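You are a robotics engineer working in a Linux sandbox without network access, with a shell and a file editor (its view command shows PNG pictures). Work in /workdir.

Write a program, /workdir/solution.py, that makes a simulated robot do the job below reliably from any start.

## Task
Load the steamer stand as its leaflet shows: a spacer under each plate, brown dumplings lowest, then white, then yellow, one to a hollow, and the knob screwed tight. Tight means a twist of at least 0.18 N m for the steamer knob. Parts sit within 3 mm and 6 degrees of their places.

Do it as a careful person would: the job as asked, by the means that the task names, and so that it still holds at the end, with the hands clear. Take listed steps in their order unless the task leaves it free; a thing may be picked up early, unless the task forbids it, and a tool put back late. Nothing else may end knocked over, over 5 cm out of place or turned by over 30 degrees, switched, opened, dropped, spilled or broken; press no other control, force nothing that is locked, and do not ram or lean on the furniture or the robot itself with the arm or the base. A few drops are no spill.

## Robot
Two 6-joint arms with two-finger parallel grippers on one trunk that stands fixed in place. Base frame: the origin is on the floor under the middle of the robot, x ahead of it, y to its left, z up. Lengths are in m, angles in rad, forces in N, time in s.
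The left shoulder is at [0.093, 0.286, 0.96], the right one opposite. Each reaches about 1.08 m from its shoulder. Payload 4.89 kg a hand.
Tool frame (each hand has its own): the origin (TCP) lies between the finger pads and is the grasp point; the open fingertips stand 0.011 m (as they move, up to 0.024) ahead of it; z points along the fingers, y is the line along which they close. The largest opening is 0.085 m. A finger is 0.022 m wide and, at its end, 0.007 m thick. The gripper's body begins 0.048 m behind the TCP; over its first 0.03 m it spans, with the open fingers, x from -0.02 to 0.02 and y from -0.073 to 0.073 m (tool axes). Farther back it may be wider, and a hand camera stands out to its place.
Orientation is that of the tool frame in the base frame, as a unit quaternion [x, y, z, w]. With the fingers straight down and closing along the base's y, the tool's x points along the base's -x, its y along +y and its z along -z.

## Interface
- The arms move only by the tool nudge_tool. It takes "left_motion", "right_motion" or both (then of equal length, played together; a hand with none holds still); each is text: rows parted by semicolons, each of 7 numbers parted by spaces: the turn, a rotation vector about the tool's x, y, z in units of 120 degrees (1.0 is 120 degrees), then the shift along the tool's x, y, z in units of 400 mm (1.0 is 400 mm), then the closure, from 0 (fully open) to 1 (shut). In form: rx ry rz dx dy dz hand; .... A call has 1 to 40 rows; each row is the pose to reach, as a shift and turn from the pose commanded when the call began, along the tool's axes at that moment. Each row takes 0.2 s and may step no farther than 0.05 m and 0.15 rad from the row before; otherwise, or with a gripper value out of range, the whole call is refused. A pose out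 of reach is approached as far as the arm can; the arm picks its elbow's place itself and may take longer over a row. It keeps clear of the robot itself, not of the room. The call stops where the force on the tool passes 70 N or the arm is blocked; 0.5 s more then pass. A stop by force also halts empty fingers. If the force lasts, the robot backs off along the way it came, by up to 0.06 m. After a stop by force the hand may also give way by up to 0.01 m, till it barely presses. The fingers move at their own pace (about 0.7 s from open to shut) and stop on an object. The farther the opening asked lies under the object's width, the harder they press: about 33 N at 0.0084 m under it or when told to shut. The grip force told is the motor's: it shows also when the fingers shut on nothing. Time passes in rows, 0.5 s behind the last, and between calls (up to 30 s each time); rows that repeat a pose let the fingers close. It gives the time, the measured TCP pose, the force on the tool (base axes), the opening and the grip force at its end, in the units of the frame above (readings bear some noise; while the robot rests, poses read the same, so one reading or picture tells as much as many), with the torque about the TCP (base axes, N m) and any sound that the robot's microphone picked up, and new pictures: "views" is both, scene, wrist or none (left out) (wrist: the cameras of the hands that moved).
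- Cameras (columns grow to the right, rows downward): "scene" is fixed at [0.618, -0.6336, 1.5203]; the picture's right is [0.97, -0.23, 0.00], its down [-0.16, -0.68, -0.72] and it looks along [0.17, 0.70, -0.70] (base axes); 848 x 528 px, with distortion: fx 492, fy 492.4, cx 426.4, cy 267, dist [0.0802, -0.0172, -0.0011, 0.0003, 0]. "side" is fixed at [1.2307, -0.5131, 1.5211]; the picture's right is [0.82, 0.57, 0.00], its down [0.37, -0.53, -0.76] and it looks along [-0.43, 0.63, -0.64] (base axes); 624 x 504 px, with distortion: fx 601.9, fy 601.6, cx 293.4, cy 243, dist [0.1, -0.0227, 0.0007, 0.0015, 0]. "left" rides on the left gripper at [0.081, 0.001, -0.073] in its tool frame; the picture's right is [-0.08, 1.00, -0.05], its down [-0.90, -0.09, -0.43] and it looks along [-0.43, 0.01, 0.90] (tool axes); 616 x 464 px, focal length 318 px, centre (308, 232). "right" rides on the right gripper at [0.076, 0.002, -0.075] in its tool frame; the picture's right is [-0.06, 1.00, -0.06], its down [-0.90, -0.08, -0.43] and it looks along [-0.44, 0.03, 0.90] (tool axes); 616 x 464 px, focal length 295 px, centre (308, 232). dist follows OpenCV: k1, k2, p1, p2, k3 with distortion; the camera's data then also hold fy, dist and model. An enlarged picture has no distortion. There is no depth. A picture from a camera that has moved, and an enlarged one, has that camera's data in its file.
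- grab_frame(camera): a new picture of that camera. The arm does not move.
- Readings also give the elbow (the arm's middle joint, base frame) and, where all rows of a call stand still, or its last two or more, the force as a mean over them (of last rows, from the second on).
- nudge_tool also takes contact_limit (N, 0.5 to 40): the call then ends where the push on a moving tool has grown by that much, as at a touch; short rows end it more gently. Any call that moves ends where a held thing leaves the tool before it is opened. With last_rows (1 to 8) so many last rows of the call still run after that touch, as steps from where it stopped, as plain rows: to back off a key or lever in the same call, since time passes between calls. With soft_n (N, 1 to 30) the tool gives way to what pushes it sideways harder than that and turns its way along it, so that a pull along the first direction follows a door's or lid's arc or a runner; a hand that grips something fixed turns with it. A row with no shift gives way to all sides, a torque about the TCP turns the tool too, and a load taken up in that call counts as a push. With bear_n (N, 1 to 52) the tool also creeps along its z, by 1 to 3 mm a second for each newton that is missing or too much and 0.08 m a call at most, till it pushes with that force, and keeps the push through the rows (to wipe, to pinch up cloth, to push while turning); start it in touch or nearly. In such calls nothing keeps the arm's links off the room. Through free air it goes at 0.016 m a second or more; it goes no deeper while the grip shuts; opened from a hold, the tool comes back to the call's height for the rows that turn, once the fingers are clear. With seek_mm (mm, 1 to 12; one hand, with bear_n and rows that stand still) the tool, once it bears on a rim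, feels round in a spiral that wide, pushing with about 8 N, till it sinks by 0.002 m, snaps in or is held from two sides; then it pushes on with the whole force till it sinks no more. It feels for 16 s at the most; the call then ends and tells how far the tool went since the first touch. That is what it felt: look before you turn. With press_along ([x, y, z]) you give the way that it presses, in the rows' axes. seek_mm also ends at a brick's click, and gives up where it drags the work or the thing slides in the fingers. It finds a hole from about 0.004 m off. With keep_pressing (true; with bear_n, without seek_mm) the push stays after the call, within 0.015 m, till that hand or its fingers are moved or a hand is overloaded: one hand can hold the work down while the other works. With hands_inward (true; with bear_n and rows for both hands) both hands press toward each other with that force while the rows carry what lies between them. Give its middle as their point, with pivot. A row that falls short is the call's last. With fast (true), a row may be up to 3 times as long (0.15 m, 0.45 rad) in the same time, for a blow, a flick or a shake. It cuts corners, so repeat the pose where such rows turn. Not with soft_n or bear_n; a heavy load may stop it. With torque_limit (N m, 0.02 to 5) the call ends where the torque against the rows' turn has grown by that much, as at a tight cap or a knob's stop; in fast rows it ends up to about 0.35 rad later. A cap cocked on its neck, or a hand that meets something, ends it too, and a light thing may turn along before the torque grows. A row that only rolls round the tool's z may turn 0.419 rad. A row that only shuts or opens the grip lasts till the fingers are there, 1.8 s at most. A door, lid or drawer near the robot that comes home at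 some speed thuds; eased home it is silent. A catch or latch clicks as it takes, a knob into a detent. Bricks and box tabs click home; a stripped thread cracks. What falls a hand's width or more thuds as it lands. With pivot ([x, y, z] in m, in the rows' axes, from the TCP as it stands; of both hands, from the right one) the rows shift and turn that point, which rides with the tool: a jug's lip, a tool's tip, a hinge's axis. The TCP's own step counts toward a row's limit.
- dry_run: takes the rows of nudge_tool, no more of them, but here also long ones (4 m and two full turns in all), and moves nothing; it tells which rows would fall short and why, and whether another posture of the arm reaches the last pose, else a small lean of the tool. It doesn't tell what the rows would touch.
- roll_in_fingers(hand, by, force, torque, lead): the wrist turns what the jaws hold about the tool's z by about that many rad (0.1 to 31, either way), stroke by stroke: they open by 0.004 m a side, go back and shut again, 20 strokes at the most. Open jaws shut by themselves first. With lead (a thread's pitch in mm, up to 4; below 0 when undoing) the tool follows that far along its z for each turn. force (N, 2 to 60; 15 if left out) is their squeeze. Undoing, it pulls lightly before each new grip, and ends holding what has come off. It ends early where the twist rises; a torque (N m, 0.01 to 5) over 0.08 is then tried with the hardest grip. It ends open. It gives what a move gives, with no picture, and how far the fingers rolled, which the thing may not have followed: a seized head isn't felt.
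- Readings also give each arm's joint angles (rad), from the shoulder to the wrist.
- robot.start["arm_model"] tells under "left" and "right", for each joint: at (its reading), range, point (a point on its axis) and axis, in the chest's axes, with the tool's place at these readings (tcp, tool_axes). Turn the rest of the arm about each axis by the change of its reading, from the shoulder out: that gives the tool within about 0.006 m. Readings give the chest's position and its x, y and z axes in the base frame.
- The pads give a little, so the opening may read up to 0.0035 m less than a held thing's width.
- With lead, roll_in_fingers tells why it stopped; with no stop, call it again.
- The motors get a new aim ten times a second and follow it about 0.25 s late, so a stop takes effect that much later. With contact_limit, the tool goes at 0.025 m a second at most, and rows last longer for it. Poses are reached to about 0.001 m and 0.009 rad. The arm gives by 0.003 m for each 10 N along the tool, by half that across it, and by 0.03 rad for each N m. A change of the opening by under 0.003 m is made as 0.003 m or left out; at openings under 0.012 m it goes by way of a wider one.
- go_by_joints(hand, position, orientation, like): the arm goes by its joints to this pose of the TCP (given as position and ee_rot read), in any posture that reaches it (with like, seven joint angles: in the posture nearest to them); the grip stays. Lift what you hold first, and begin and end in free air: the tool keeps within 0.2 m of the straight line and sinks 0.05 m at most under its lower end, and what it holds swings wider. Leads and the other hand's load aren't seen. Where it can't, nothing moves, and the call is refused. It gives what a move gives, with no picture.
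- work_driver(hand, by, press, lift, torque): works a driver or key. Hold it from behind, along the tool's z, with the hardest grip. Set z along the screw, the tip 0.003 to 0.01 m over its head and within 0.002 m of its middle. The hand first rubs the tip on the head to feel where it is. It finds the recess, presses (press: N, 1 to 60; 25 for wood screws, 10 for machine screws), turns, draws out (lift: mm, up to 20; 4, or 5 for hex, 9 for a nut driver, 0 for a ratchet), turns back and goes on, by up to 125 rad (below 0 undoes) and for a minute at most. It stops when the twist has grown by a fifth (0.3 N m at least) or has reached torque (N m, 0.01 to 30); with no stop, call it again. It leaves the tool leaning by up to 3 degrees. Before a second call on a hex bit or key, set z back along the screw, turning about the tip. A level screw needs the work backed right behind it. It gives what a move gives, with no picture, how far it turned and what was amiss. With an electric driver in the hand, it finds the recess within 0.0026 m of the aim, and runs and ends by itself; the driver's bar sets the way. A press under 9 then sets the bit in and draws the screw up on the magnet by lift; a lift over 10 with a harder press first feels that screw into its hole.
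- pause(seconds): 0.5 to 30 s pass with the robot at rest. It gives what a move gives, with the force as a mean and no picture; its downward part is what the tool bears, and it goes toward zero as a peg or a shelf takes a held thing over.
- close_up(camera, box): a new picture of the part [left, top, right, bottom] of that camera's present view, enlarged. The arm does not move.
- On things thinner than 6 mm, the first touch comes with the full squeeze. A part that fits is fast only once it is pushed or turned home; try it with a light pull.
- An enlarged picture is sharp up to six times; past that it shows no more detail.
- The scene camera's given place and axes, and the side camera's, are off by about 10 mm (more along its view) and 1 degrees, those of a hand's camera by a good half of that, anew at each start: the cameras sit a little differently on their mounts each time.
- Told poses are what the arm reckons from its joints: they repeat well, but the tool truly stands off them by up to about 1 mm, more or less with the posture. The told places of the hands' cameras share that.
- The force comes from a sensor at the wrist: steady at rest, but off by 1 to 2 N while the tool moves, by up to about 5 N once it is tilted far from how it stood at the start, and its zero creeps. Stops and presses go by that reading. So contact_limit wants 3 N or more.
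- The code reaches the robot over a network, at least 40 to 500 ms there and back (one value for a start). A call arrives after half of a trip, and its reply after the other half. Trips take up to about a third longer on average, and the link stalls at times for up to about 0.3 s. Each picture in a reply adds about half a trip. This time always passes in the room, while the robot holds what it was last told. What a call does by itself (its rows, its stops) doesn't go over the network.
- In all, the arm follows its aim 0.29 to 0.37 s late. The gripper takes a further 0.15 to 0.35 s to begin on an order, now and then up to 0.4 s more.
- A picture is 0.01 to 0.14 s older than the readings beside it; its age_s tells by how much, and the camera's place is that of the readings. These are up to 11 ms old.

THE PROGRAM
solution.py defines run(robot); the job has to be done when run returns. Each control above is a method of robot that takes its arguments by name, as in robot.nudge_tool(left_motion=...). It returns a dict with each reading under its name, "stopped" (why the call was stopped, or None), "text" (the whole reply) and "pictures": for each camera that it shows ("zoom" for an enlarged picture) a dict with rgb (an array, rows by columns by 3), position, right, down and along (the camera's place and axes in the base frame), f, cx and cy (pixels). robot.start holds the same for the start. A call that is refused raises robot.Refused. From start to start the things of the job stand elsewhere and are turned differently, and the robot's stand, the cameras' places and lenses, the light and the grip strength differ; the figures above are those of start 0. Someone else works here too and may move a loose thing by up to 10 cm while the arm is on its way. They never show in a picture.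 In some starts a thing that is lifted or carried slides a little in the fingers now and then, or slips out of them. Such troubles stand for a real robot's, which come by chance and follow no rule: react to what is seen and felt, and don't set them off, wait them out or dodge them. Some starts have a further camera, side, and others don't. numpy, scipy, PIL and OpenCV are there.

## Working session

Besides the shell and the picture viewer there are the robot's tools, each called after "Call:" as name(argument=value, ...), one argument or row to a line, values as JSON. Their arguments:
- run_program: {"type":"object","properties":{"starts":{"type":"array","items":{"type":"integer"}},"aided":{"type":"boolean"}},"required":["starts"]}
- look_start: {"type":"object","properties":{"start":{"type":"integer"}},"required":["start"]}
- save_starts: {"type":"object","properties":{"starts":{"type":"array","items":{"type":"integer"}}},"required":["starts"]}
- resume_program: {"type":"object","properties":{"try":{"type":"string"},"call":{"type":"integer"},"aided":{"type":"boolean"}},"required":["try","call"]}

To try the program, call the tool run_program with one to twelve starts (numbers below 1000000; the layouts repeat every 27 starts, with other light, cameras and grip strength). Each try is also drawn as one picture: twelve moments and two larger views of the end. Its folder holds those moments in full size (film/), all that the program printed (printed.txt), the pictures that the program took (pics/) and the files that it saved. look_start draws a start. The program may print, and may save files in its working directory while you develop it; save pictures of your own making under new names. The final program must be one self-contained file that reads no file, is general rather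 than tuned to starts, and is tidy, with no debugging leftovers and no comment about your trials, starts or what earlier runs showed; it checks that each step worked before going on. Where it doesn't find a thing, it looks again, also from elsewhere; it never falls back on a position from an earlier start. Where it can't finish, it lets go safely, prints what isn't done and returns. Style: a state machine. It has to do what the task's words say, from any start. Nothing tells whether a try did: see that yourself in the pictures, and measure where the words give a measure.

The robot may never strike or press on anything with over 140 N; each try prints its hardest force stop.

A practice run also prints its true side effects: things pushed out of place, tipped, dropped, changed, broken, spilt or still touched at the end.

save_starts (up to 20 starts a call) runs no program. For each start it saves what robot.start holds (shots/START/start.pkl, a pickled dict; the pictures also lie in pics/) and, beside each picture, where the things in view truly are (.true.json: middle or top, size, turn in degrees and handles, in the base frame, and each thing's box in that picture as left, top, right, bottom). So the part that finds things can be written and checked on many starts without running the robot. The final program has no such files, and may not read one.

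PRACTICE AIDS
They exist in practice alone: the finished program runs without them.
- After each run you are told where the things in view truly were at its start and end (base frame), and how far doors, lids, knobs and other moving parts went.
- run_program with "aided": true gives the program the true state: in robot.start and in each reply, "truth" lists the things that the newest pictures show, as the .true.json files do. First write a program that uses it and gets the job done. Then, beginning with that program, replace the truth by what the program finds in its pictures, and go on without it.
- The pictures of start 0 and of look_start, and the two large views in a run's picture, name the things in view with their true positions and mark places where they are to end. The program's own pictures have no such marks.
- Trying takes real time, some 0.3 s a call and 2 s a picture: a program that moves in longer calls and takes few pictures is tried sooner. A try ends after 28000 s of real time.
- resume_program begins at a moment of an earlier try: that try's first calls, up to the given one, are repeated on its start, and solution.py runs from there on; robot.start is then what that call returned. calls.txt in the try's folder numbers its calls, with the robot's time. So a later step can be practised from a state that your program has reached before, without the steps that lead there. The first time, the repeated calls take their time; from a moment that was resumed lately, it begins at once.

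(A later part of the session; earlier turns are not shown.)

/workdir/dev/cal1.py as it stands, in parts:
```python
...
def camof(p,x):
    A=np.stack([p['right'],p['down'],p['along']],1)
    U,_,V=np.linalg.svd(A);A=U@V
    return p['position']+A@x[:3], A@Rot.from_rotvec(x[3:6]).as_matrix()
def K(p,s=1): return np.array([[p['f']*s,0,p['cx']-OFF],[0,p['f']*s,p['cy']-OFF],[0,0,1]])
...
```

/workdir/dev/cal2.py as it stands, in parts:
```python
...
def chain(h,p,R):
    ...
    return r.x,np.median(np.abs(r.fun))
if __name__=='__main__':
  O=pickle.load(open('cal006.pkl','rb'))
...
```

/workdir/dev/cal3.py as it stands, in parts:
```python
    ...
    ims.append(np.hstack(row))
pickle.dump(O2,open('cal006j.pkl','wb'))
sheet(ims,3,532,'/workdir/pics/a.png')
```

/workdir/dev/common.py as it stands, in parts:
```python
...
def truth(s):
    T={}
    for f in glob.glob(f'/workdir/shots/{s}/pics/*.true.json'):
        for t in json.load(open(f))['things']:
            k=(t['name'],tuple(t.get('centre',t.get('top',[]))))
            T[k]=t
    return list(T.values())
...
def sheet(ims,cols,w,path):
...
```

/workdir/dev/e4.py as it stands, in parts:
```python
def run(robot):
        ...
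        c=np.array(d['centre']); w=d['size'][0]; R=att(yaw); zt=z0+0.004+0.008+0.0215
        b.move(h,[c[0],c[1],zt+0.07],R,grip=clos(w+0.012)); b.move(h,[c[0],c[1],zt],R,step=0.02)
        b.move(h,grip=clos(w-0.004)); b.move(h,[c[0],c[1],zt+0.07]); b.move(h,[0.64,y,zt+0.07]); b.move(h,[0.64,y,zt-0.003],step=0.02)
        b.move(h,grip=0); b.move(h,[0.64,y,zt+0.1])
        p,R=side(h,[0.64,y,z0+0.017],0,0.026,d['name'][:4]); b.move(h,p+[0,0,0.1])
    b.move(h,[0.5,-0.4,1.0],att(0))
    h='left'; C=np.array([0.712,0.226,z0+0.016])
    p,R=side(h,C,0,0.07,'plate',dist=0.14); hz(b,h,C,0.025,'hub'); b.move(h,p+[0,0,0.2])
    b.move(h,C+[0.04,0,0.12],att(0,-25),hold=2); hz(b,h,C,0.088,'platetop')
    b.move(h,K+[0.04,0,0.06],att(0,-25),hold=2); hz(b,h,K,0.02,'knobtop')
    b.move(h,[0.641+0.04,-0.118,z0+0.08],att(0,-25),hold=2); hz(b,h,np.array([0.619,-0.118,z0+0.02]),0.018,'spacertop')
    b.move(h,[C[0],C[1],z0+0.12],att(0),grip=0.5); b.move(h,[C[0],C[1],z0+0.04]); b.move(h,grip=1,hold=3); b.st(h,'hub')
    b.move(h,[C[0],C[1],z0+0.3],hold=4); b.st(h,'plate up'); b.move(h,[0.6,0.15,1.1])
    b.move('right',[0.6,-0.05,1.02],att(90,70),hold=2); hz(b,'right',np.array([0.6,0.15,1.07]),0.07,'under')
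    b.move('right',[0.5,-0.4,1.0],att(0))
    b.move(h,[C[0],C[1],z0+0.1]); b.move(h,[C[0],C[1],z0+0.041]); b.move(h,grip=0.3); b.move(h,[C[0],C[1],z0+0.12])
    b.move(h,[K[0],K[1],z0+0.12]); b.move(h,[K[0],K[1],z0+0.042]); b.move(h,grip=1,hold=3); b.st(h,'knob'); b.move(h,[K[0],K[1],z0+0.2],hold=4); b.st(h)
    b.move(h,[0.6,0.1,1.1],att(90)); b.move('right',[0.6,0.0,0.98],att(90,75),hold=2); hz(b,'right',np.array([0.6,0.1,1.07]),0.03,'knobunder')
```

Call:
run_program(
  starts=[6],
  aided=true,
)

```text
start 6: the program ran to its end; ended at 167 s after 82 calls; force stops 0; side effects: ds knob is still touched; picture: runs/007_start6/film.png
truly, at the start (base frame, m): steamer stand middle [0.812, 0.062, 0.837], turned -8.0 degrees; spacer tube middle [0.641, -0.221, 0.751], turned -73.0 degrees; steamer plate middle [0.712, 0.226, 0.754], turned -47.0 degrees; jaggery dumpling middle [0.805, -0.141, 0.754], turned -172.0 degrees; jaggery dumpling middle [0.8, -0.198, 0.754], turned 21.0 degrees; jaggery dumpling middle [0.851, -0.24, 0.754], turned -11.0 degrees; jaggery dumpling middle [0.86, -0.135, 0.754], turned -59.0 degrees; spacer tube middle [0.619, -0.118, 0.751], turned -133.0 degrees; steamer plate middle [0.663, 0.421, 0.754], turned -50.0 degrees; rice dumpling middle [0.801, -0.247, 0.759], turned 155.0 degrees; rice dumpling middle [0.927, -0.191, 0.759], turned -49.0 degrees; rice dumpling middle [0.879, -0.185, 0.759], turned 15.0 degrees; rice dumpling middle [0.874, -0.317, 0.759], turned 153.0 degrees; spacer tube middle [0.682, -0.03, 0.751], turned 44.0 degrees; steamer plate middle [0.871, 0.32, 0.754], turned -45.0 degrees; saffron dumpling middle [0.929, -0.132, 0.761], turned -75.0 degrees
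truly, at the end (base frame, m): steamer stand middle [0.812, 0.062, 0.837], turned -8.0 degrees; spacer tube middle [0.641, -0.221, 0.751], turned -73.0 degrees; steamer plate middle [0.711, 0.226, 0.754], turned -47.0 degrees; jaggery dumpling middle [0.805, -0.141, 0.754], turned -172.0 degrees; jaggery dumpling middle [0.64, -0.299, 0.75], turned 24.0 degrees; jaggery dumpling middle [0.851, -0.24, 0.754], turned -11.0 degrees; jaggery dumpling middle [0.86, -0.135, 0.754], turned -59.0 degrees; spacer tube middle [0.619, -0.118, 0.751], turned -133.0 degrees; steamer plate middle [0.663, 0.421, 0.754], turned -50.0 degrees; rice dumpling middle [0.801, -0.247, 0.759], turned 155.0 degrees; rice dumpling middle [0.927, -0.191, 0.759], turned -49.0 degrees; rice dumpling middle [0.879, -0.185, 0.759], turned 15.0 degrees; rice dumpling middle [0.639, -0.37, 0.755], turned 153.0 degrees; spacer tube middle [0.682, -0.03, 0.751], turned 44.0 degrees; steamer plate middle [0.871, 0.32, 0.754], turned -45.0 degrees; saffron dumpling middle [0.639, -0.44, 0.757], turned -78.0 degrees
```

```bash
cd /workdir/dev; cat $(ls -d ../runs/* | tail -1)/log.txt | sed 's/T \[[^]]*\]//' | tail -5; cat > geo.py <<'E'
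from cal2 import *
O=pickle.load(open('cal006j.pkl','rb'));d0='/workdir/runs/006_start6';z0=0.739
def tc(p,h):
    q=O[d0,h];c,A=camof(p,q);w=np.zeros(3);dc=np.zeros(3)
    for (o,a),t in zip(chain(h,*p['poses'][h])[0][1:],q[7:11]): w+=a*t;dc+=np.cross(a,c-o)*t
    return c+dc,Rot.from_rotvec(w).as_matrix()@A
def view(tag,h,C,half,top=False,N=600,step=5):
    p=pk('/workdir/runs/007_start6','*z'+tag)[0];c,A=tc(p,h);C=np.array(C);u=C-c;u[2]=0;u/=np.linalg.norm(u);e=np.array([u[1],-u[0],0]);v=np.array([0,0,-1.])
    if top: e=np.array([1.,0,0]);v=np.array([0,-1.,0])
    r=2*half/N;w=gam(cv2.warpPerspective(bgr(p),K(p)@A.T@np.stack([e*r,v*r,C-half*(e+v)-c],1),(N,N),flags=cv2.INTER_CUBIC|cv2.WARP_INVERSE_MAP),0.7)
    for k in range(-int(half*1000/step),int(half*1000/step)+1):
        a=(k*step/1000+half)/r
        for k2 in range(-int(half*1000/step),int(half*1000/step)+1): cv2.circle(w,(int(a),int((k2*step/1000+half)/r)),1,(0,255,255),-1)
        cv2.putText(w,str(k*step),(int(a)-6,12),0,.4,(0,255,255));cv2.putText(w,str(round(-k*step+(0 if top else (C[2]-z0)*1000))),(0,int(a)+4),0,.4,(0,255,255))
    print(tag,'elev %.1f dist %.3f'%(np.degrees(np.arcsin((c-C)[2]/np.linalg.norm(c-C))),np.linalg.norm(c-C)))
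    return w
if __name__=='__main__':
  ims=[view('spacer','right',[0.641,-0.221,z0+0.015],0.02),view('knob','right',[0.6287,-0.0411,z0+0.02],0.026),view('tip','right',[0.812,0.062,z0+0.185],0.02),
  view('jagg','right',[0.64,-0.30,z0+0.015],0.025),view('rice','right',[0.64,-0.37,z0+0.015],0.025),view('saff','right',[0.64,-0.44,z0+0.015],0.025),
  view('base','right',[0.812,0.062,z0+0.01],0.075,step=10),view('plate','left',[0.712,0.226,z0+0.02],0.085,step=10),view('hub','left',[0.712,0.226,z0+0.02],0.025)]
  sheet(ims,3,600,'/workdir/pics/a.png')
  ims=[view('platetop','left',[0.712,0.226,z0+0.012],0.085,True,step=10),view('knobtop','left',[0.6287,-0.0411,z0+0.035],0.02,True),view('spacertop','left',[0.619,-0.118,z0+0.025],0.015,True)]+[gam(bgr(p)) for p in pk('/workdir/runs/007_start6','*under')]
  sheet(ims,3,600,'/workdir/pics/b.png')
E
python3 geo.py
```

```text
plate t 106.8 p [0.5723, 0.2259, 0.8085] F [-0.32, 1.06, 2.69]  gap 0.0852 gf 0.1  []
hub t 127.4 p [0.7122, 0.2256, 0.7784] F [-0.13, 0.04, 0.55]  gap 0.0227 gf 32.0  []
plate up t 130.6 p [0.712, 0.2262, 1.0389] F [-0.23, 0.32, -1.03]  gap 0.0227 gf 31.3  []
knob t 155.4 p [0.6289, -0.041, 0.7809] F [0.12, 0.07, 0.31]  gap 0.0331 gf 32.1  []
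 t 158.0 p [0.6288, -0.0407, 0.9387] F [-0.03, -0.03, -0.35]  gap 0.0331 gf 31.2  []
spacer elev 11.1 dist 0.188
knob elev 9.8 dist 0.187
tip elev -5.6 dist 0.185
jagg elev 11.1 dist 0.189
rice elev 11.0 dist 0.189
saff elev 11.2 dist 0.188
base elev 6.3 dist 0.385
plate elev 9.0 dist 0.260
hub elev 9.0 dist 0.260
platetop elev 89.7 dist 0.236
knobtop elev 89.3 dist 0.157
spacertop elev 82.1 dist 0.169
```

View /workdir/pics/a.png

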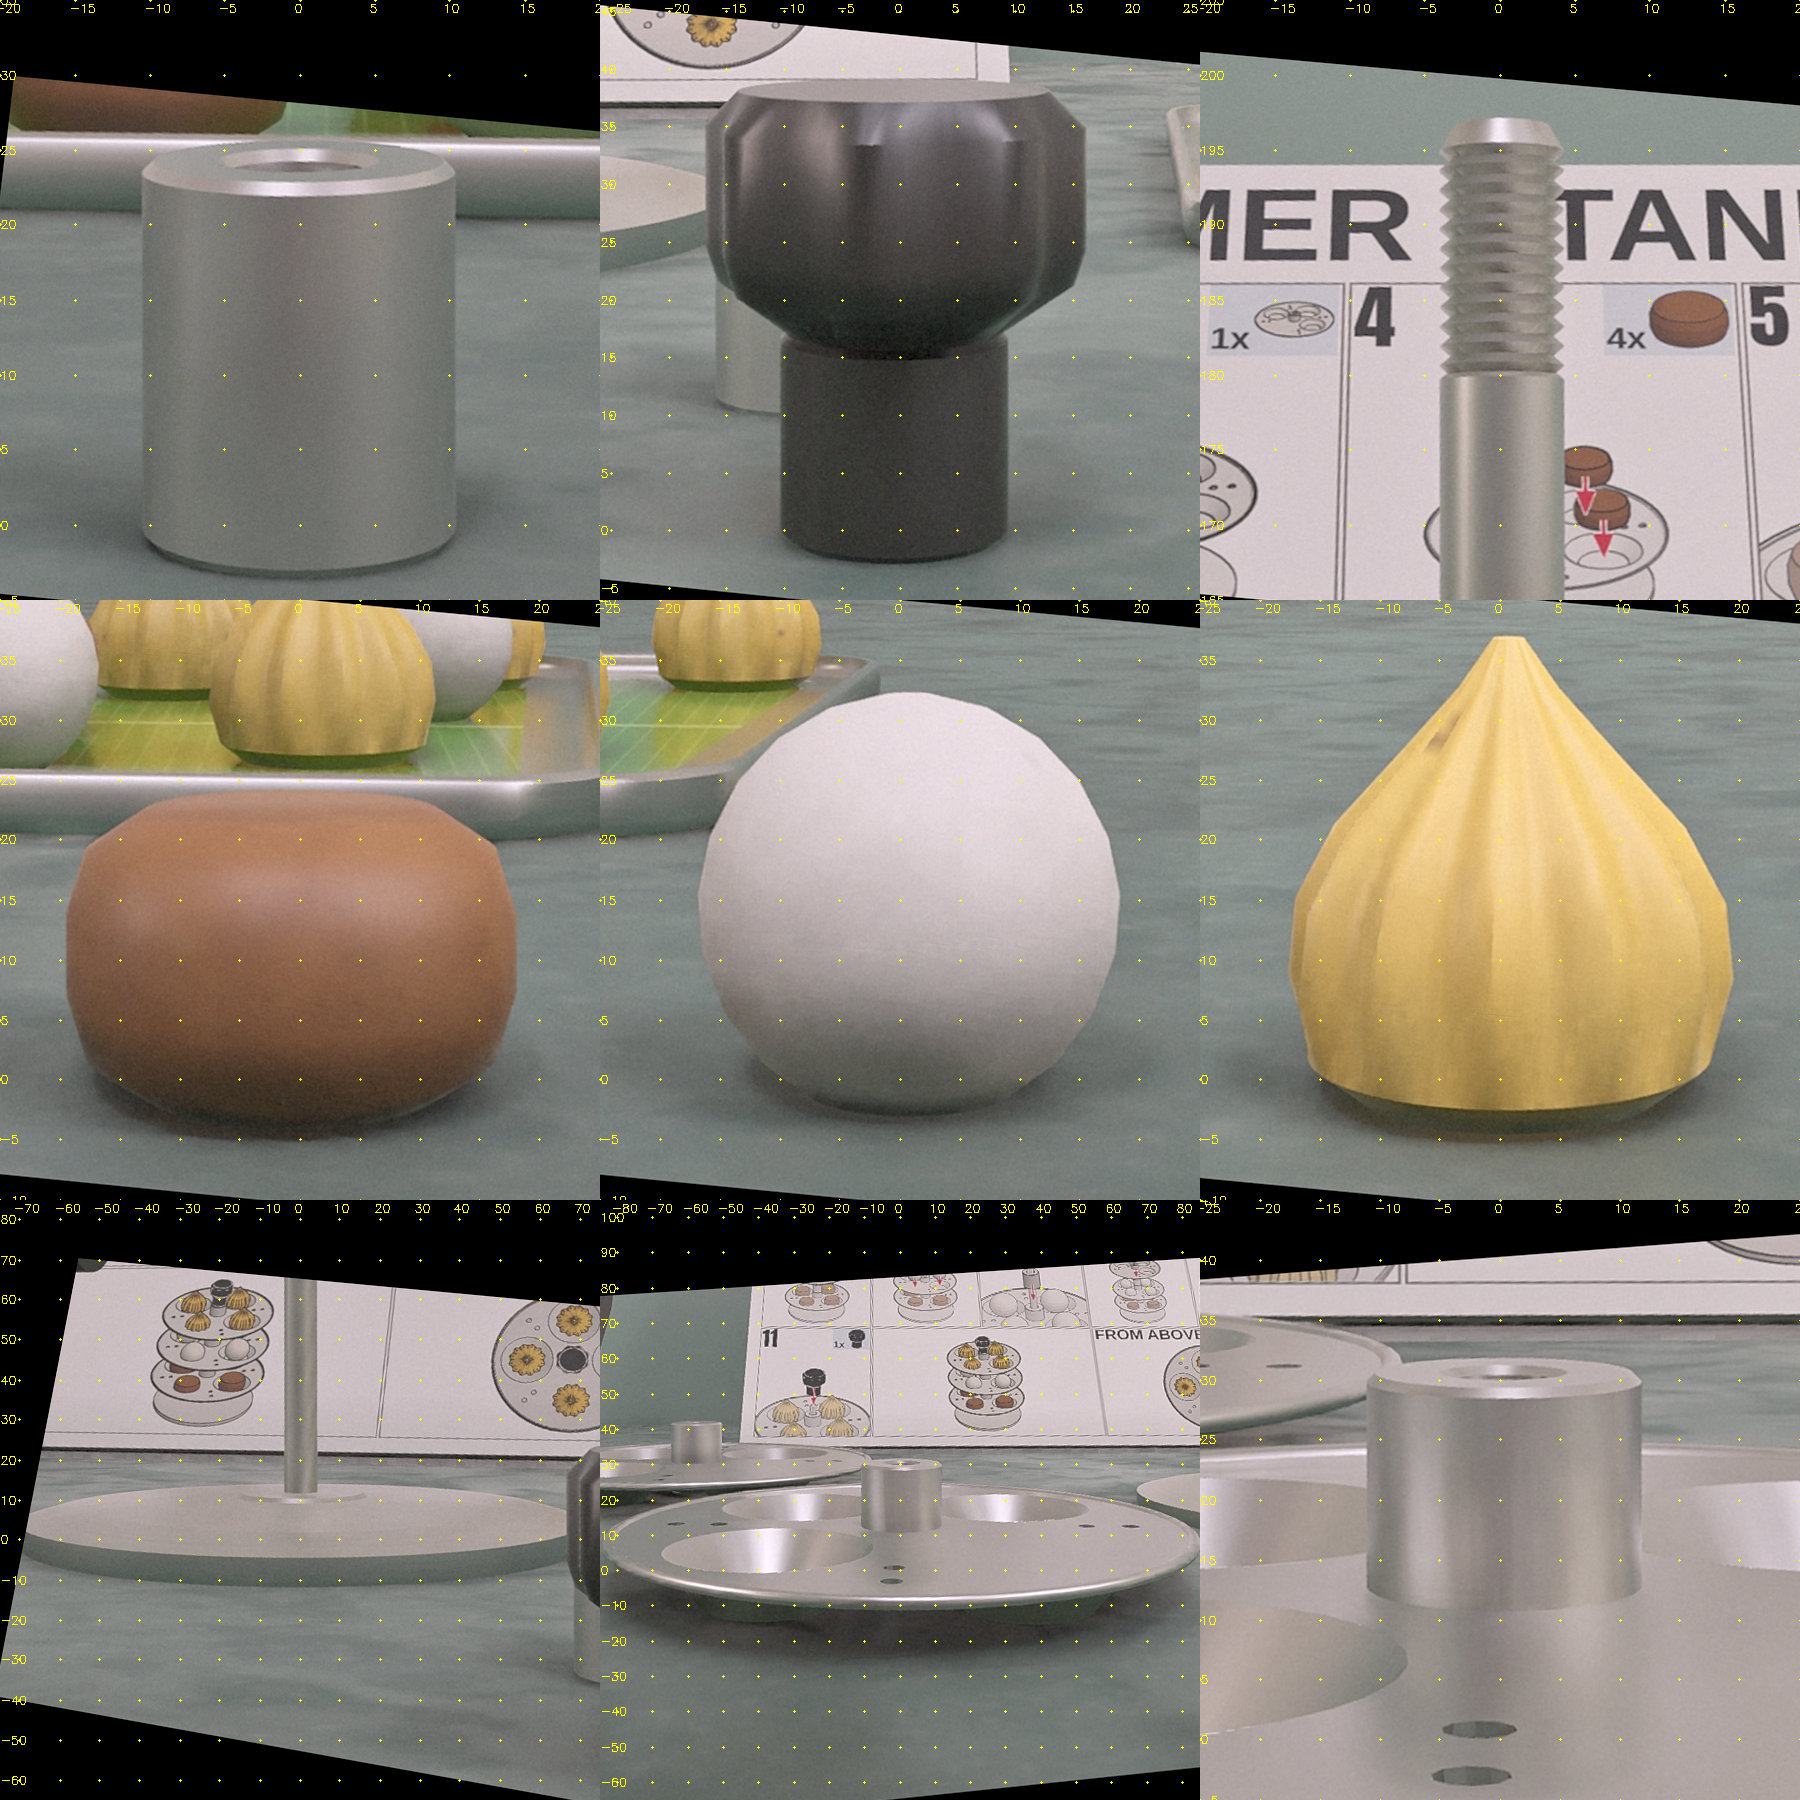

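View /workdir/pics/b.png

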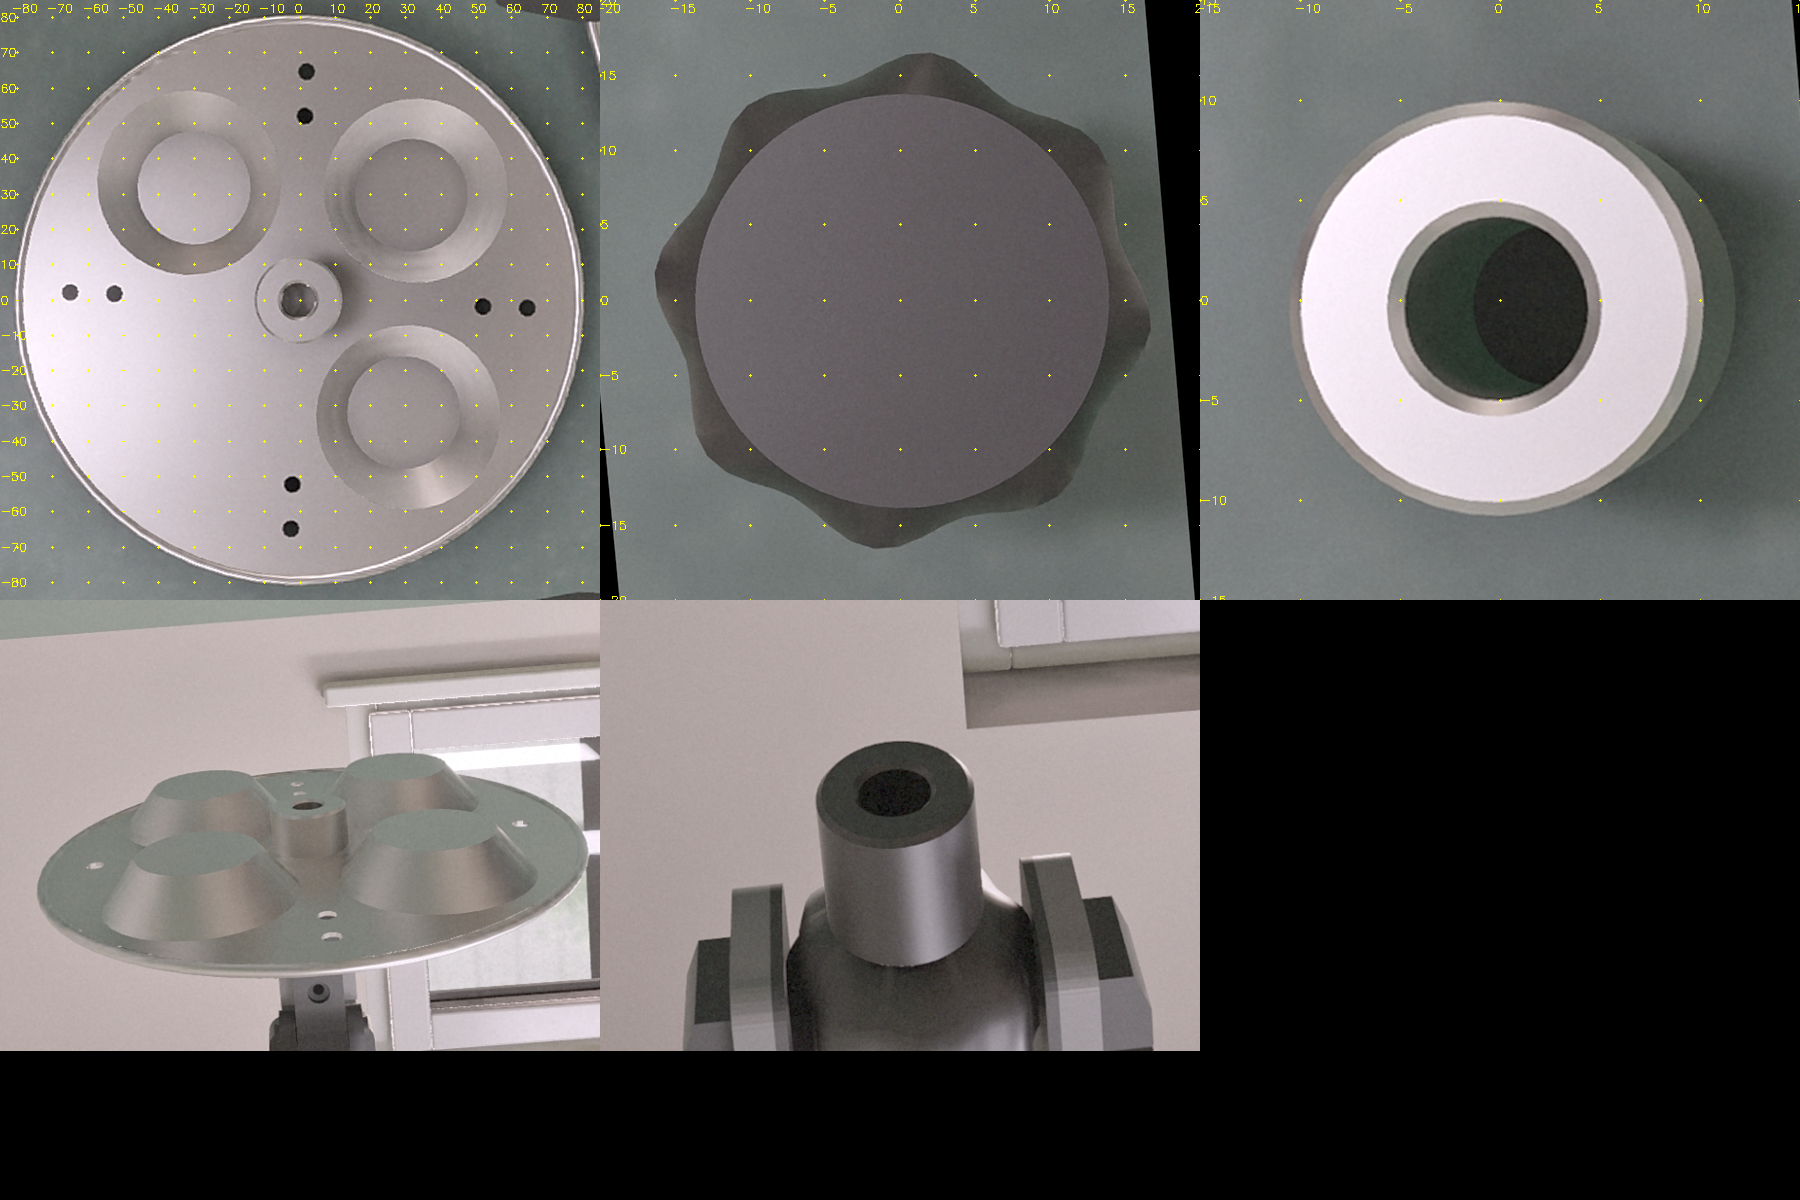

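```bash
cd /workdir/dev; mkdir -p src; cat > src/10_arm.py <<'E'
"""Loads the steamer stand: spacer, plate and four dumplings, three times over, then the knob.

Lengths are in metres and angles in radians unless a name says otherwise.
"""
import itertools

import cv2
import numpy as np
from scipy import ndimage
from scipy.optimize import least_squares
from scipy.spatial.transform import Rotation

MM = 0.001
DEG = np.pi / 180
UP = np.array([0.0, 0.0, 1.0])


class Setback(Exception):
    """A step did not work out, but may be tried again."""


class GiveUp(Exception):
    """The job cannot be finished."""


# ---------------------------------------------------------------- geometry

def norm(v):
    return np.linalg.norm(v, axis=-1)


def unit(v):
    return v / np.maximum(norm(v), 1e-12)[..., None]


def level(v):
    return v * (1, 1, 0)


def wrap(angle, period=2 * np.pi):
    return (angle + period / 2) % period - period / 2


def heading(angle):
    return np.stack([np.cos(angle), np.sin(angle), np.zeros_like(angle)], -1)


def bearing(v):
    return np.arctan2(v[..., 1], v[..., 0])


def turn(vector):
    return Rotation.from_rotvec(vector).as_matrix()


def angle_between(a, b):
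    return np.arccos(np.clip(a @ b, -1, 1))


def swing(a, b):
    """The shortest rotation that takes direction a to direction b."""
    axis = np.cross(a, b)
    if norm(axis) < 1e-9:
        axis = np.cross(a, np.eye(3)[np.argmin(np.abs(a))])
    return turn(unit(axis) * angle_between(a, b))


def attitude(yaw, lean=0.0, roll=0.0):
    """Tool axes: the fingers point down and, by lean, toward yaw; the camera is behind them."""
    (cy, cl, cr), (sy, sl, sr) = np.cos([yaw, lean, roll]), np.sin([yaw, lean, roll])
    return (np.array([[cy, -sy, 0], [sy, cy, 0], [0, 0, 1]])
            @ np.array([[cl, 0, -sl], [0, 1, 0], [sl, 0, cl]])
            @ np.array([[-1, 0, 0], [0, cr, sr], [0, sr, -cr]]))


def attitude_angles(axes):
    return np.array([bearing(-axes[:, 0]), np.arcsin(np.clip(-axes[2, 0], -1, 1)),
                     np.arctan2(axes[2, 1], -axes[2, 2])])


def apply_homography(matrix, points):
    mapped = points @ matrix[:, :2].T + matrix[:, 2]
    return mapped[..., :2] / mapped[..., 2:]


class Pose:
    """A place and three axes."""

    def __init__(self, at, axes=np.eye(3)):
        self.at, self.axes = np.array(at, float), np.array(axes, float)

    def __matmul__(self, other):
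        return Pose(self.at + self.axes @ other.at, self.axes @ other.axes)

    def inverse(self):
        return Pose(-self.axes.T @ self.at, self.axes.T)

    def map(self, points):
        return points @ self.axes.T + self.at

    def shifted(self, by):
        return Pose(self.at + by, self.axes)

    def at_height(self, z):
        return self.shifted(UP * (z - self.at[2]))

    def turned(self, rotation, about):
        return Pose(about + rotation @ (self.at - about), rotation @ self.axes)

    @property
    def axis(self):
        return self.axes[:, 2]

    @property
    def tilt(self):
        return angle_between(self.axis, UP)


# ---------------------------------------------------------------- arms and cameras

FULL_GAP = 0.0852
UPPER_ARM, FOREARM, WRIST_SIDE, WRIST_LINK, TOOL_LENGTH = 0.425, 0.392, 0.1339, 0.1, 0.242
PICTURE_SIZE = np.array([616, 464])


def fingertip(gap):
    """How far the fingertips stand ahead of the TCP at this opening."""
    return np.sqrt(0.0572 ** 2 - (gap / 2 - 0.0064) ** 2) - 0.0333


class Picture:
    """A hand camera's picture. Pixel centres lie at whole numbers."""

    def __init__(self, arm, data):
        self.arm, self.rgb = arm, np.ascontiguousarray(data["rgb"])
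        self.focal, self.centre = data["f"], np.array([data["cx"], data["cy"]]) - 0.5
        left, _, right = np.linalg.svd(np.stack([data["right"], data["down"], data["along"]], 1))
        self.told = Pose(data["position"], left @ right)
        self.told_tool, self.gap = arm.told_pose(), arm.gap()
        self.joints = arm.joint_lines(self.told_tool)
        self.correct()

    def correct(self):
        """Places the camera by the arm's present calibration."""
        self.pose = self.arm.deviation(self.joints) @ self.told @ self.arm.mount_error

    @property
    def tool(self):
        return self.pose @ self.arm.mount.inverse()

    def project(self, points):
        seen = (points - self.pose.at) @ self.pose.axes
        return self.focal * seen[..., :2] / np.maximum(seen[..., 2:], 1e-3) + self.centre

    def rays(self, pixels):
        flat = (np.asarray(pixels, float) - self.centre) / self.focal
        return flat @ self.pose.axes[:, :2].T + self.pose.axis

    def on_level(self, pixels, z):
        rays = self.rays(pixels)
        return self.pose.at + rays * (z - self.pose.at[2]) / np.minimum(rays[..., 2:], -1e-3)

    def pixels_per_metre(self, point):
        return self.focal / max((point - self.pose.at) @ self.pose.axis, 1e-3)

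    def shows(self, points, margin=0):
        pixels = self.project(points)
        return np.all((pixels > margin) & (pixels < np.array(self.rgb.shape[1::-1]) - 1 - margin), -1)

    def homography(self, z, pose=None):
        """From (x, y) on the level z to pixels."""
        pose = pose or self.pose
        lens = np.array([[self.focal, 0, self.centre[0]], [0, self.focal, self.centre[1]], [0, 0, 1]])
        return lens @ pose.axes.T @ np.column_stack([np.eye(3)[:, :2], UP * z - pose.at])


class Arm:
    """One arm with its gripper and camera. Poses given to it and by it are calibrated ones."""

    def __init__(self, body, name):
        self.body, self.name = body, name
        self.side = 1 if name == "left" else -1
        start = body.robot.start
        self.base = np.array(start["chest position"]) + start["arm_model"][name]["point"][0]
        self.joint_errors, self.mount_error = np.zeros(5), Pose(np.zeros(3))
        self.opening = self.gap()
        self.lens = Picture(self, start["pictures"][name])
        self.mount = self.lens.told_tool.inverse() @ self.lens.told

    def reading(self, name):
        return self.body.readings[f"{self.name}_{name}"]

    def gap(self):
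        return self.reading("finger_gap")

    def squeeze(self):
        return self.reading("finger_force")

    def force(self):
        return np.array(self.body.readings.get(f"{self.name}_mean force", self.reading("ft_force")))

    def told_pose(self):
        return Pose(self.reading("position"), Rotation.from_quat(self.reading("ee_rot")).as_matrix())

    def pose(self):
        told = self.told_pose()
        return self.deviation(self.joint_lines(told)) @ told

    def azimuth(self, pose):
        offset = pose.at - TOOL_LENGTH * pose.axis - self.base
        return bearing(offset) + self.side * np.arcsin(min(WRIST_SIDE / norm(offset[:2]), 1))

    def joint_lines(self, pose):
        """A point on each of the first five joints' axes, and those axes."""
        outward = heading(self.azimuth(pose))
        across = np.array([-outward[1], outward[0], 0])
        link = unit(np.cross(pose.axis, across))
        flange = pose.at - TOOL_LENGTH * pose.axis
        wrist = flange - WRIST_LINK * link + self.side * WRIST_SIDE * across
        span = norm(wrist - self.base)
        rise = np.arctan2(wrist[2] - self.base[2], (wrist - self.base) @ outward) + np.arccos(
            min((span ** 2 + UPPER_ARM ** 2 - FOREARM ** 2) / (2 * span * UPPER_ARM), 1))
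        elbow = self.base + UPPER_ARM * (np.cos(rise) * outward + np.sin(rise) * UP)
        return (np.array([self.base, self.base, elbow, wrist, flange]),
                np.array([UP, across, across, across, link]))

    def deviation(self, joint_lines):
        """What the joints' zero errors do to the hand in this posture."""
        points, axes = joint_lines
        return Pose(self.joint_errors @ np.cross(points, axes), turn(self.joint_errors @ axes))

    def reaches(self, pose, reserve=0.006):
        points, axes = self.joint_lines(pose)
        return (0.25 < norm(points[3] - self.base) < UPPER_ARM + FOREARM - reserve
                and angle_between(-pose.axes[:, 0], axes[4]) < 165 * DEG
                and abs(pose.axis @ axes[1]) < 0.9)

    def coordinates(self, pose):
        """Place and attitude angles, with the yaw counted within the wrist's range."""
        angles, azimuth = attitude_angles(pose.axes), self.azimuth(pose)
        angles[0] = azimuth + wrap(angles[0] - azimuth)
        return np.r_[pose.at, angles]

    def path(self, waypoints, step):
        poses, here = [], self.coordinates(self.pose())
        for waypoint in waypoints:
            change = self.coordinates(waypoint) - here
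            count = int(np.ceil(max(norm(change[:3]) / step, norm(change[3:]) / 0.13, 1)))
            for i in range(1, count + 1):
                values = here + change * i / count
                poses.append(Pose(values[:3], attitude(*values[3:])))
            here = here + change
        return poses

    def rows(self, poses):
        origin, closure = self.pose().inverse(), np.clip(1 - self.opening / FULL_GAP, 0, 1)
        steps = [origin @ pose for pose in poses]
        return "; ".join(" ".join(f"{value:.6f}" for value in (
            *Rotation.from_matrix(step.axes).as_rotvec() / (120 * DEG), *step.at / 0.4, closure))
            for step in steps)

    def move(self, *waypoints, opening=None, **options):
        """Goes through the waypoints; returns why it stopped short, or None."""
        if opening is not None:
            self.opening = opening
        return self.body.move({self: waypoints}, **options)

    def set_opening(self, opening):
        self.move(self.pose(), opening=opening)

    def rest(self):
        """Stands still for a moment; returns the mean force on the tool."""
        self.move(self.pose(), settle=3)
        return self.force()

    def picture(self):
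        return Picture(self, self.body.robot.grab_frame(camera=self.name)["pictures"][self.name])

    def close_up(self, point, radius):
        """An enlarged picture of the ball of that radius about the point."""
        seen = (self.pose() @ self.mount).inverse().map(point)
        depth = max(seen[2], 0.02)
        half = max(self.lens.focal * radius * norm(seen) / depth ** 2, PICTURE_SIZE[1] / 12)
        half = half * PICTURE_SIZE / PICTURE_SIZE[1]
        if half[1] > 0.45 * PICTURE_SIZE[1]:
            return self.picture()
        middle = np.clip(self.lens.focal * seen[:2] / depth + self.lens.centre, half, PICTURE_SIZE - half)
        box = [int(round(value)) for value in (*middle - half, *middle + half)]
        return Picture(self, self.body.robot.close_up(camera=self.name, box=box)["pictures"]["zoom"])


class Body:
    """The link to the robot, with its newest readings."""

    def __init__(self, robot):
        self.robot, self.readings = robot, robot.start
        self.left, self.right = self.arms = Arm(self, "left"), Arm(self, "right")

    def other(self, arm):
        return self.right if arm is self.left else self.left

    def call(self, control, **arguments):
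        self.readings = getattr(self.robot, control)(**arguments)
        return self.readings["stopped"]

    def move(self, waypoints, step=0.045, settle=0, **options):
        """Moves one arm or both; returns why they stopped short, or None."""
        paths = {arm: arm.path(points, step) for arm, points in waypoints.items()}
        length = max(map(len, paths.values())) + settle
        for first in range(0, length, 40):
            part = range(first, min(first + 40, length))
            motions = {f"{arm.name}_motion": arm.rows([path[min(i, len(path) - 1)] for i in part])
                       for arm, path in paths.items()}
            stopped = self.call("nudge_tool", **motions, **options)
            if stopped:
                return stopped
        return None

E
cat > src/20_cal.py <<'E'

# ---------------------------------------------------------------- calibration on the table's grain

class Grid:
    """A raster over the ground within the arms' reach: columns along x, rows along y."""
    LOW, HIGH = np.array([0.42, -0.95]), np.array([1.3, 0.95])

    def __init__(self, cell):
        self.cell = cell
        self.size = tuple(int(n) for n in np.round((self.HIGH - self.LOW) / cell))
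        self.to_ground = np.array([[cell, 0, self.LOW[0]], [0, cell, self.LOW[1]], [0, 0, 1]])

    def places(self):
        return np.stack(np.meshgrid(*map(np.arange, self.size)), -1) * self.cell + self.LOW

    def index(self, points):
        cells = np.round((points[..., :2] - self.LOW) / self.cell).astype(int)
        cells = np.clip(cells, 0, np.array(self.size) - 1)
        return cells[..., 1], cells[..., 0]

    def from_above(self, picture, layer, z):
        """A layer of a picture as it would lie on the level z; zero where it is not seen."""
        matrix = picture.homography(z) @ self.to_ground
        flat = cv2.warpPerspective(layer.astype(np.float32), matrix, self.size,
                                   flags=cv2.INTER_LINEAR | cv2.WARP_INVERSE_MAP)
        columns, rows = np.arange(self.size[0]), np.arange(self.size[1])[:, None]
        flat[matrix[2, 0] * columns + matrix[2, 1] * rows + matrix[2, 2] < 0.02] = 0
        return flat


def pixel_grid(picture):
    return np.stack(np.meshgrid(*map(np.arange, picture.rgb.shape[1::-1])), -1)


def tones(picture, blur=1.0):
    """Per pixel, as logarithms: brightness, and green and blue over red."""
    logs = np.log(cv2.GaussianBlur(picture.rgb.astype(np.float32), (0, 0), blur) + 6)
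    return logs.mean(2), logs[..., 1:] - logs[..., :1]


def table_mask(picture, z):
    """The pixels that have the hue which is most common before the robot."""
    hue = tones(picture, 1.5)[1]
    ground = picture.on_level(pixel_grid(picture), z)
    ahead = (ground[..., 0] > 0.6) & (ground[..., 0] < 1.05) & (np.abs(ground[..., 1]) < 0.6)
    counts, edges, _ = np.histogram2d(*hue[ahead].T, 100, [[-1, 1], [-1, 1]])
    peak = np.unravel_index(cv2.GaussianBlur(counts, (0, 0), 1.5).argmax(), counts.shape)
    return norm(hue - (edges[list(peak)] + 0.01)) < 0.1


def table_grain(picture, grid, z):
    """The table's fine mottle from above, and where it is seen."""
    near = norm(picture.on_level(pixel_grid(picture), z) - picture.pose.at) < 0.7
    mask = cv2.erode((table_mask(picture, z) & near).astype(np.uint8), np.ones((7, 7)), borderValue=0)
    seen = (grid.from_above(picture, mask, z) > 0.99).astype(np.float32)
    flat = grid.from_above(picture, np.log(picture.rgb.mean(2) + 6), z) * seen
    fine, coarse = (cv2.GaussianBlur(flat, (0, 0), s) / (cv2.GaussianBlur(seen, (0, 0), s) + 1e-6)
                    for s in (1.2, 5))
    return np.clip(fine - coarse, -0.04, 0.04) * seen, seen


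def table_height_by_parallax(first, second, guess):
    """The table's height from two pictures taken a level shift apart."""
    grid = Grid(1.5 * MM)
    spectra = [np.fft.rfft2(table_grain(picture, grid, guess)[0]) for picture in (first, second)]
    match = np.fft.irfft2(spectra[1] * spectra[0].conj(), grid.size[::-1])
    match = ndimage.maximum_filter(match, 5, mode="wrap")
    eye, shift = first.pose.at[2], (second.pose.at - first.pose.at)[:2]
    heights = guess + np.arange(-0.15, 0.15, MM)
    cells = np.round(np.outer((guess - heights) / (eye - heights), shift) / grid.cell).astype(int)
    scores = match[cells[:, 1], cells[:, 0]]
    return np.median(heights[scores == scores.max()])


def match_grain(pictures, z, search):
    """Pixels that show the same spot of the table: (picture, picture, pixels, pixels) for each pair."""
    grid, half = Grid(MM), 24
    grains = [table_grain(picture, grid, z) for picture in pictures]
    whole = [cv2.blur(seen, (2 * half, 2 * half))[::40, ::40] > 0.9 for _, seen in grains]
    pairs = []
    for i, j in itertools.combinations(range(len(pictures)), 2):
        spots, wide, found = np.argwhere(whole[i] & whole[j]) * 40, half + search, []
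        spots = spots[np.all((spots >= wide) & (spots < np.array(grid.size[::-1]) - wide), 1)]
        for v, u in spots[::len(spots) // 40 + 1]:
            score = cv2.matchTemplate(grains[j][0][v - wide:v + wide + 1, u - wide:u + wide + 1],
                                      grains[i][0][v - half:v + half + 1, u - half:u + half + 1],
                                      cv2.TM_CCOEFF_NORMED)
            _, best, _, (a, b) = cv2.minMaxLoc(score)
            if best > 0.4 and 0 < min(a, b) and max(a, b) < 2 * search:
                found.append((u, v, u + a - search + peak_offset(*score[b, a - 1:a + 2]),
                              v + b - search + peak_offset(*score[b - 1:b + 2, a])))
        if len(found) > 3:
            found = np.array(found)
            pairs.append((i, j, *(apply_homography(pictures[k].homography(z) @ grid.to_ground, cells)
                                  for k, cells in ((i, found[:, :2]), (j, found[:, 2:])))))
    return pairs


def peak_offset(before, peak, after):
    return 0.5 * (before - after) / np.minimum(before - 2 * peak + after, -1e-9)


def calibrate(arms, pictures, z):
    """Fits the cameras' mounts and the joints' zeros; returns the table's height and the misfit."""
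    arm_spread = np.r_[6 * MM, 6 * MM, 10 * MM, [0.012] * 3, [0.002] * 5]
    picture_spread = np.r_[[0.15 * MM] * 3, [0.0004] * 3]

    def adopt(values):
        for arm, errors in zip(arms, values[1:23].reshape(2, 11) * arm_spread):
            arm.mount_error, arm.joint_errors = Pose(errors[:3], turn(errors[3:6])), errors[6:]
        for picture in pictures:
            picture.correct()
        return z + values[0] * 0.03

    def misses(values):
        height = adopt(values)
        maps = [picture.homography(height, picture.pose @ Pose(jitter[:3], turn(jitter[3:])))
                for picture, jitter in zip(pictures, values[23:].reshape(-1, 6) * picture_spread)]
        back = [np.linalg.inv(matrix) for matrix in maps]
        return np.concatenate([apply_homography(back[i], a) - apply_homography(back[j], b)
                               for i, j, a, b in pairs])

    values = np.zeros(23 + 6 * len(pictures))
    for search, tolerances in ((30, (20 * MM, 2 * MM)), (5, (0.6 * MM, 0.3 * MM))):
        pairs = match_grain(pictures, adopt(values), search)
        if len(pairs) < len(pictures):
            raise Setback("the table's grain is not seen in enough pictures")
        for tolerance in tolerances:
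            weights = 1 / np.hypot(tolerance, norm(misses(values)))[:, None]
            values = least_squares(lambda v: np.r_[(misses(v) * weights).ravel(), v], values,
                                   method="lm", max_nfev=4 * len(values)).x
    misfit = np.median(norm(misses(values)))
    for arm in arms:
        mounts = [p.told_tool.inverse() @ p.told for p in pictures if p.arm is arm]
        arm.mount = Pose(np.mean([m.at for m in mounts], 0),
                         Rotation.from_matrix([m.axes for m in mounts]).mean().as_matrix()) @ arm.mount_error
    return adopt(values), misfit

E
cat > hook.py <<'E'

# ======================= dev hook
import pickle as _pk, time as _time, sys as _sys
np.set_printoptions(precision=4, suppress=True, linewidth=200)
_LOG=open('log.txt','w')
def log(*a):
    print(*a,file=_LOG); _LOG.flush()
class Tap:
    """records every call and reply"""
    def __init__(s,r):
        s._r=r; s.start=r.start; s.Refused=r.Refused; s._f=open('tape.pkl','wb'); s.n=0; s.truth=r.start.get('truth'); s._dump('start',{},r.start)
    def _dump(s,name,kw,rep):
        rep=dict(rep)
        if rep.get('pictures'): rep['pictures']={k:{a:b for a,b in p.items() if a!='rgb'} for k,p in rep['pictures'].items()}
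        _pk.dump((s.n,name,kw,rep),s._f); s._f.flush()
    def __getattr__(s,name):
        def f(**kw):
            rep=getattr(s._r,name)(**kw); s.n+=1; s._dump(name,kw,rep)
            if rep.get('truth'): s.truth=rep['truth']
            extra=[x[:150] for x in rep['text'].split('\n') if not x.startswith(('left_','right_','time_s','chest','left joints','right joints','taken')) and 'times; it has' not in x]
            if extra: log('   #%d %s t=%s:'%(s.n,name,rep.get('time_s')),' | '.join(x.split('; the commanded')[0] for x in extra))
            return rep
        return f
E
cat > e5.py <<'E'
def run(robot):
    robot=Tap(robot); body=Body(robot); pics=[]
    def view(x,y,z,yaw,lean):
        W={a:[Pose([x,a.side*y,z],attitude(a.side*yaw*DEG,lean*DEG))] for a in body.arms}
        log([a.reaches(w[0]) for a,w in W.items()],body.move(W,settle=2),[(a.pose().at-w[0].at) for a,w in W.items()])
        pics.extend(a.picture() for a in body.arms)
    view(0.68,0.28,1.10,0,-10); view(0.68,0.48,1.10,0,-10)
    zs=[table_height_by_parallax(pics[k],pics[k+2],0.77) for k in(0,1)]; z=np.mean(zs); log(zs)
    for x,y,h,yaw,lean in [(0.62,0.45,0.28,30,20),(0.88,0.45,0.34,90,-10),(0.75,0.33,0.30,140,0),(0.80,0.25,0.28,-25,36),(0.70,0.2,0.30,-65,5),(0.88,0.25,0.34,-110,-10)]:
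        view(x,y,z+h,yaw,lean)
    t=_time.time(); log(calibrate(body.arms,pics,z),robot.truth[0]['foot_top_z'],_time.time()-t)
    for a in body.arms: log(a.mount_error.at,a.joint_errors)
    for a in body.arms:
        a.set_opening(0.02); a.close_up(a.pose().at,0.03)
E
cat src/10_arm.py src/20_cal.py hook.py e5.py > ../solution.py
```

```text
(no output)
```

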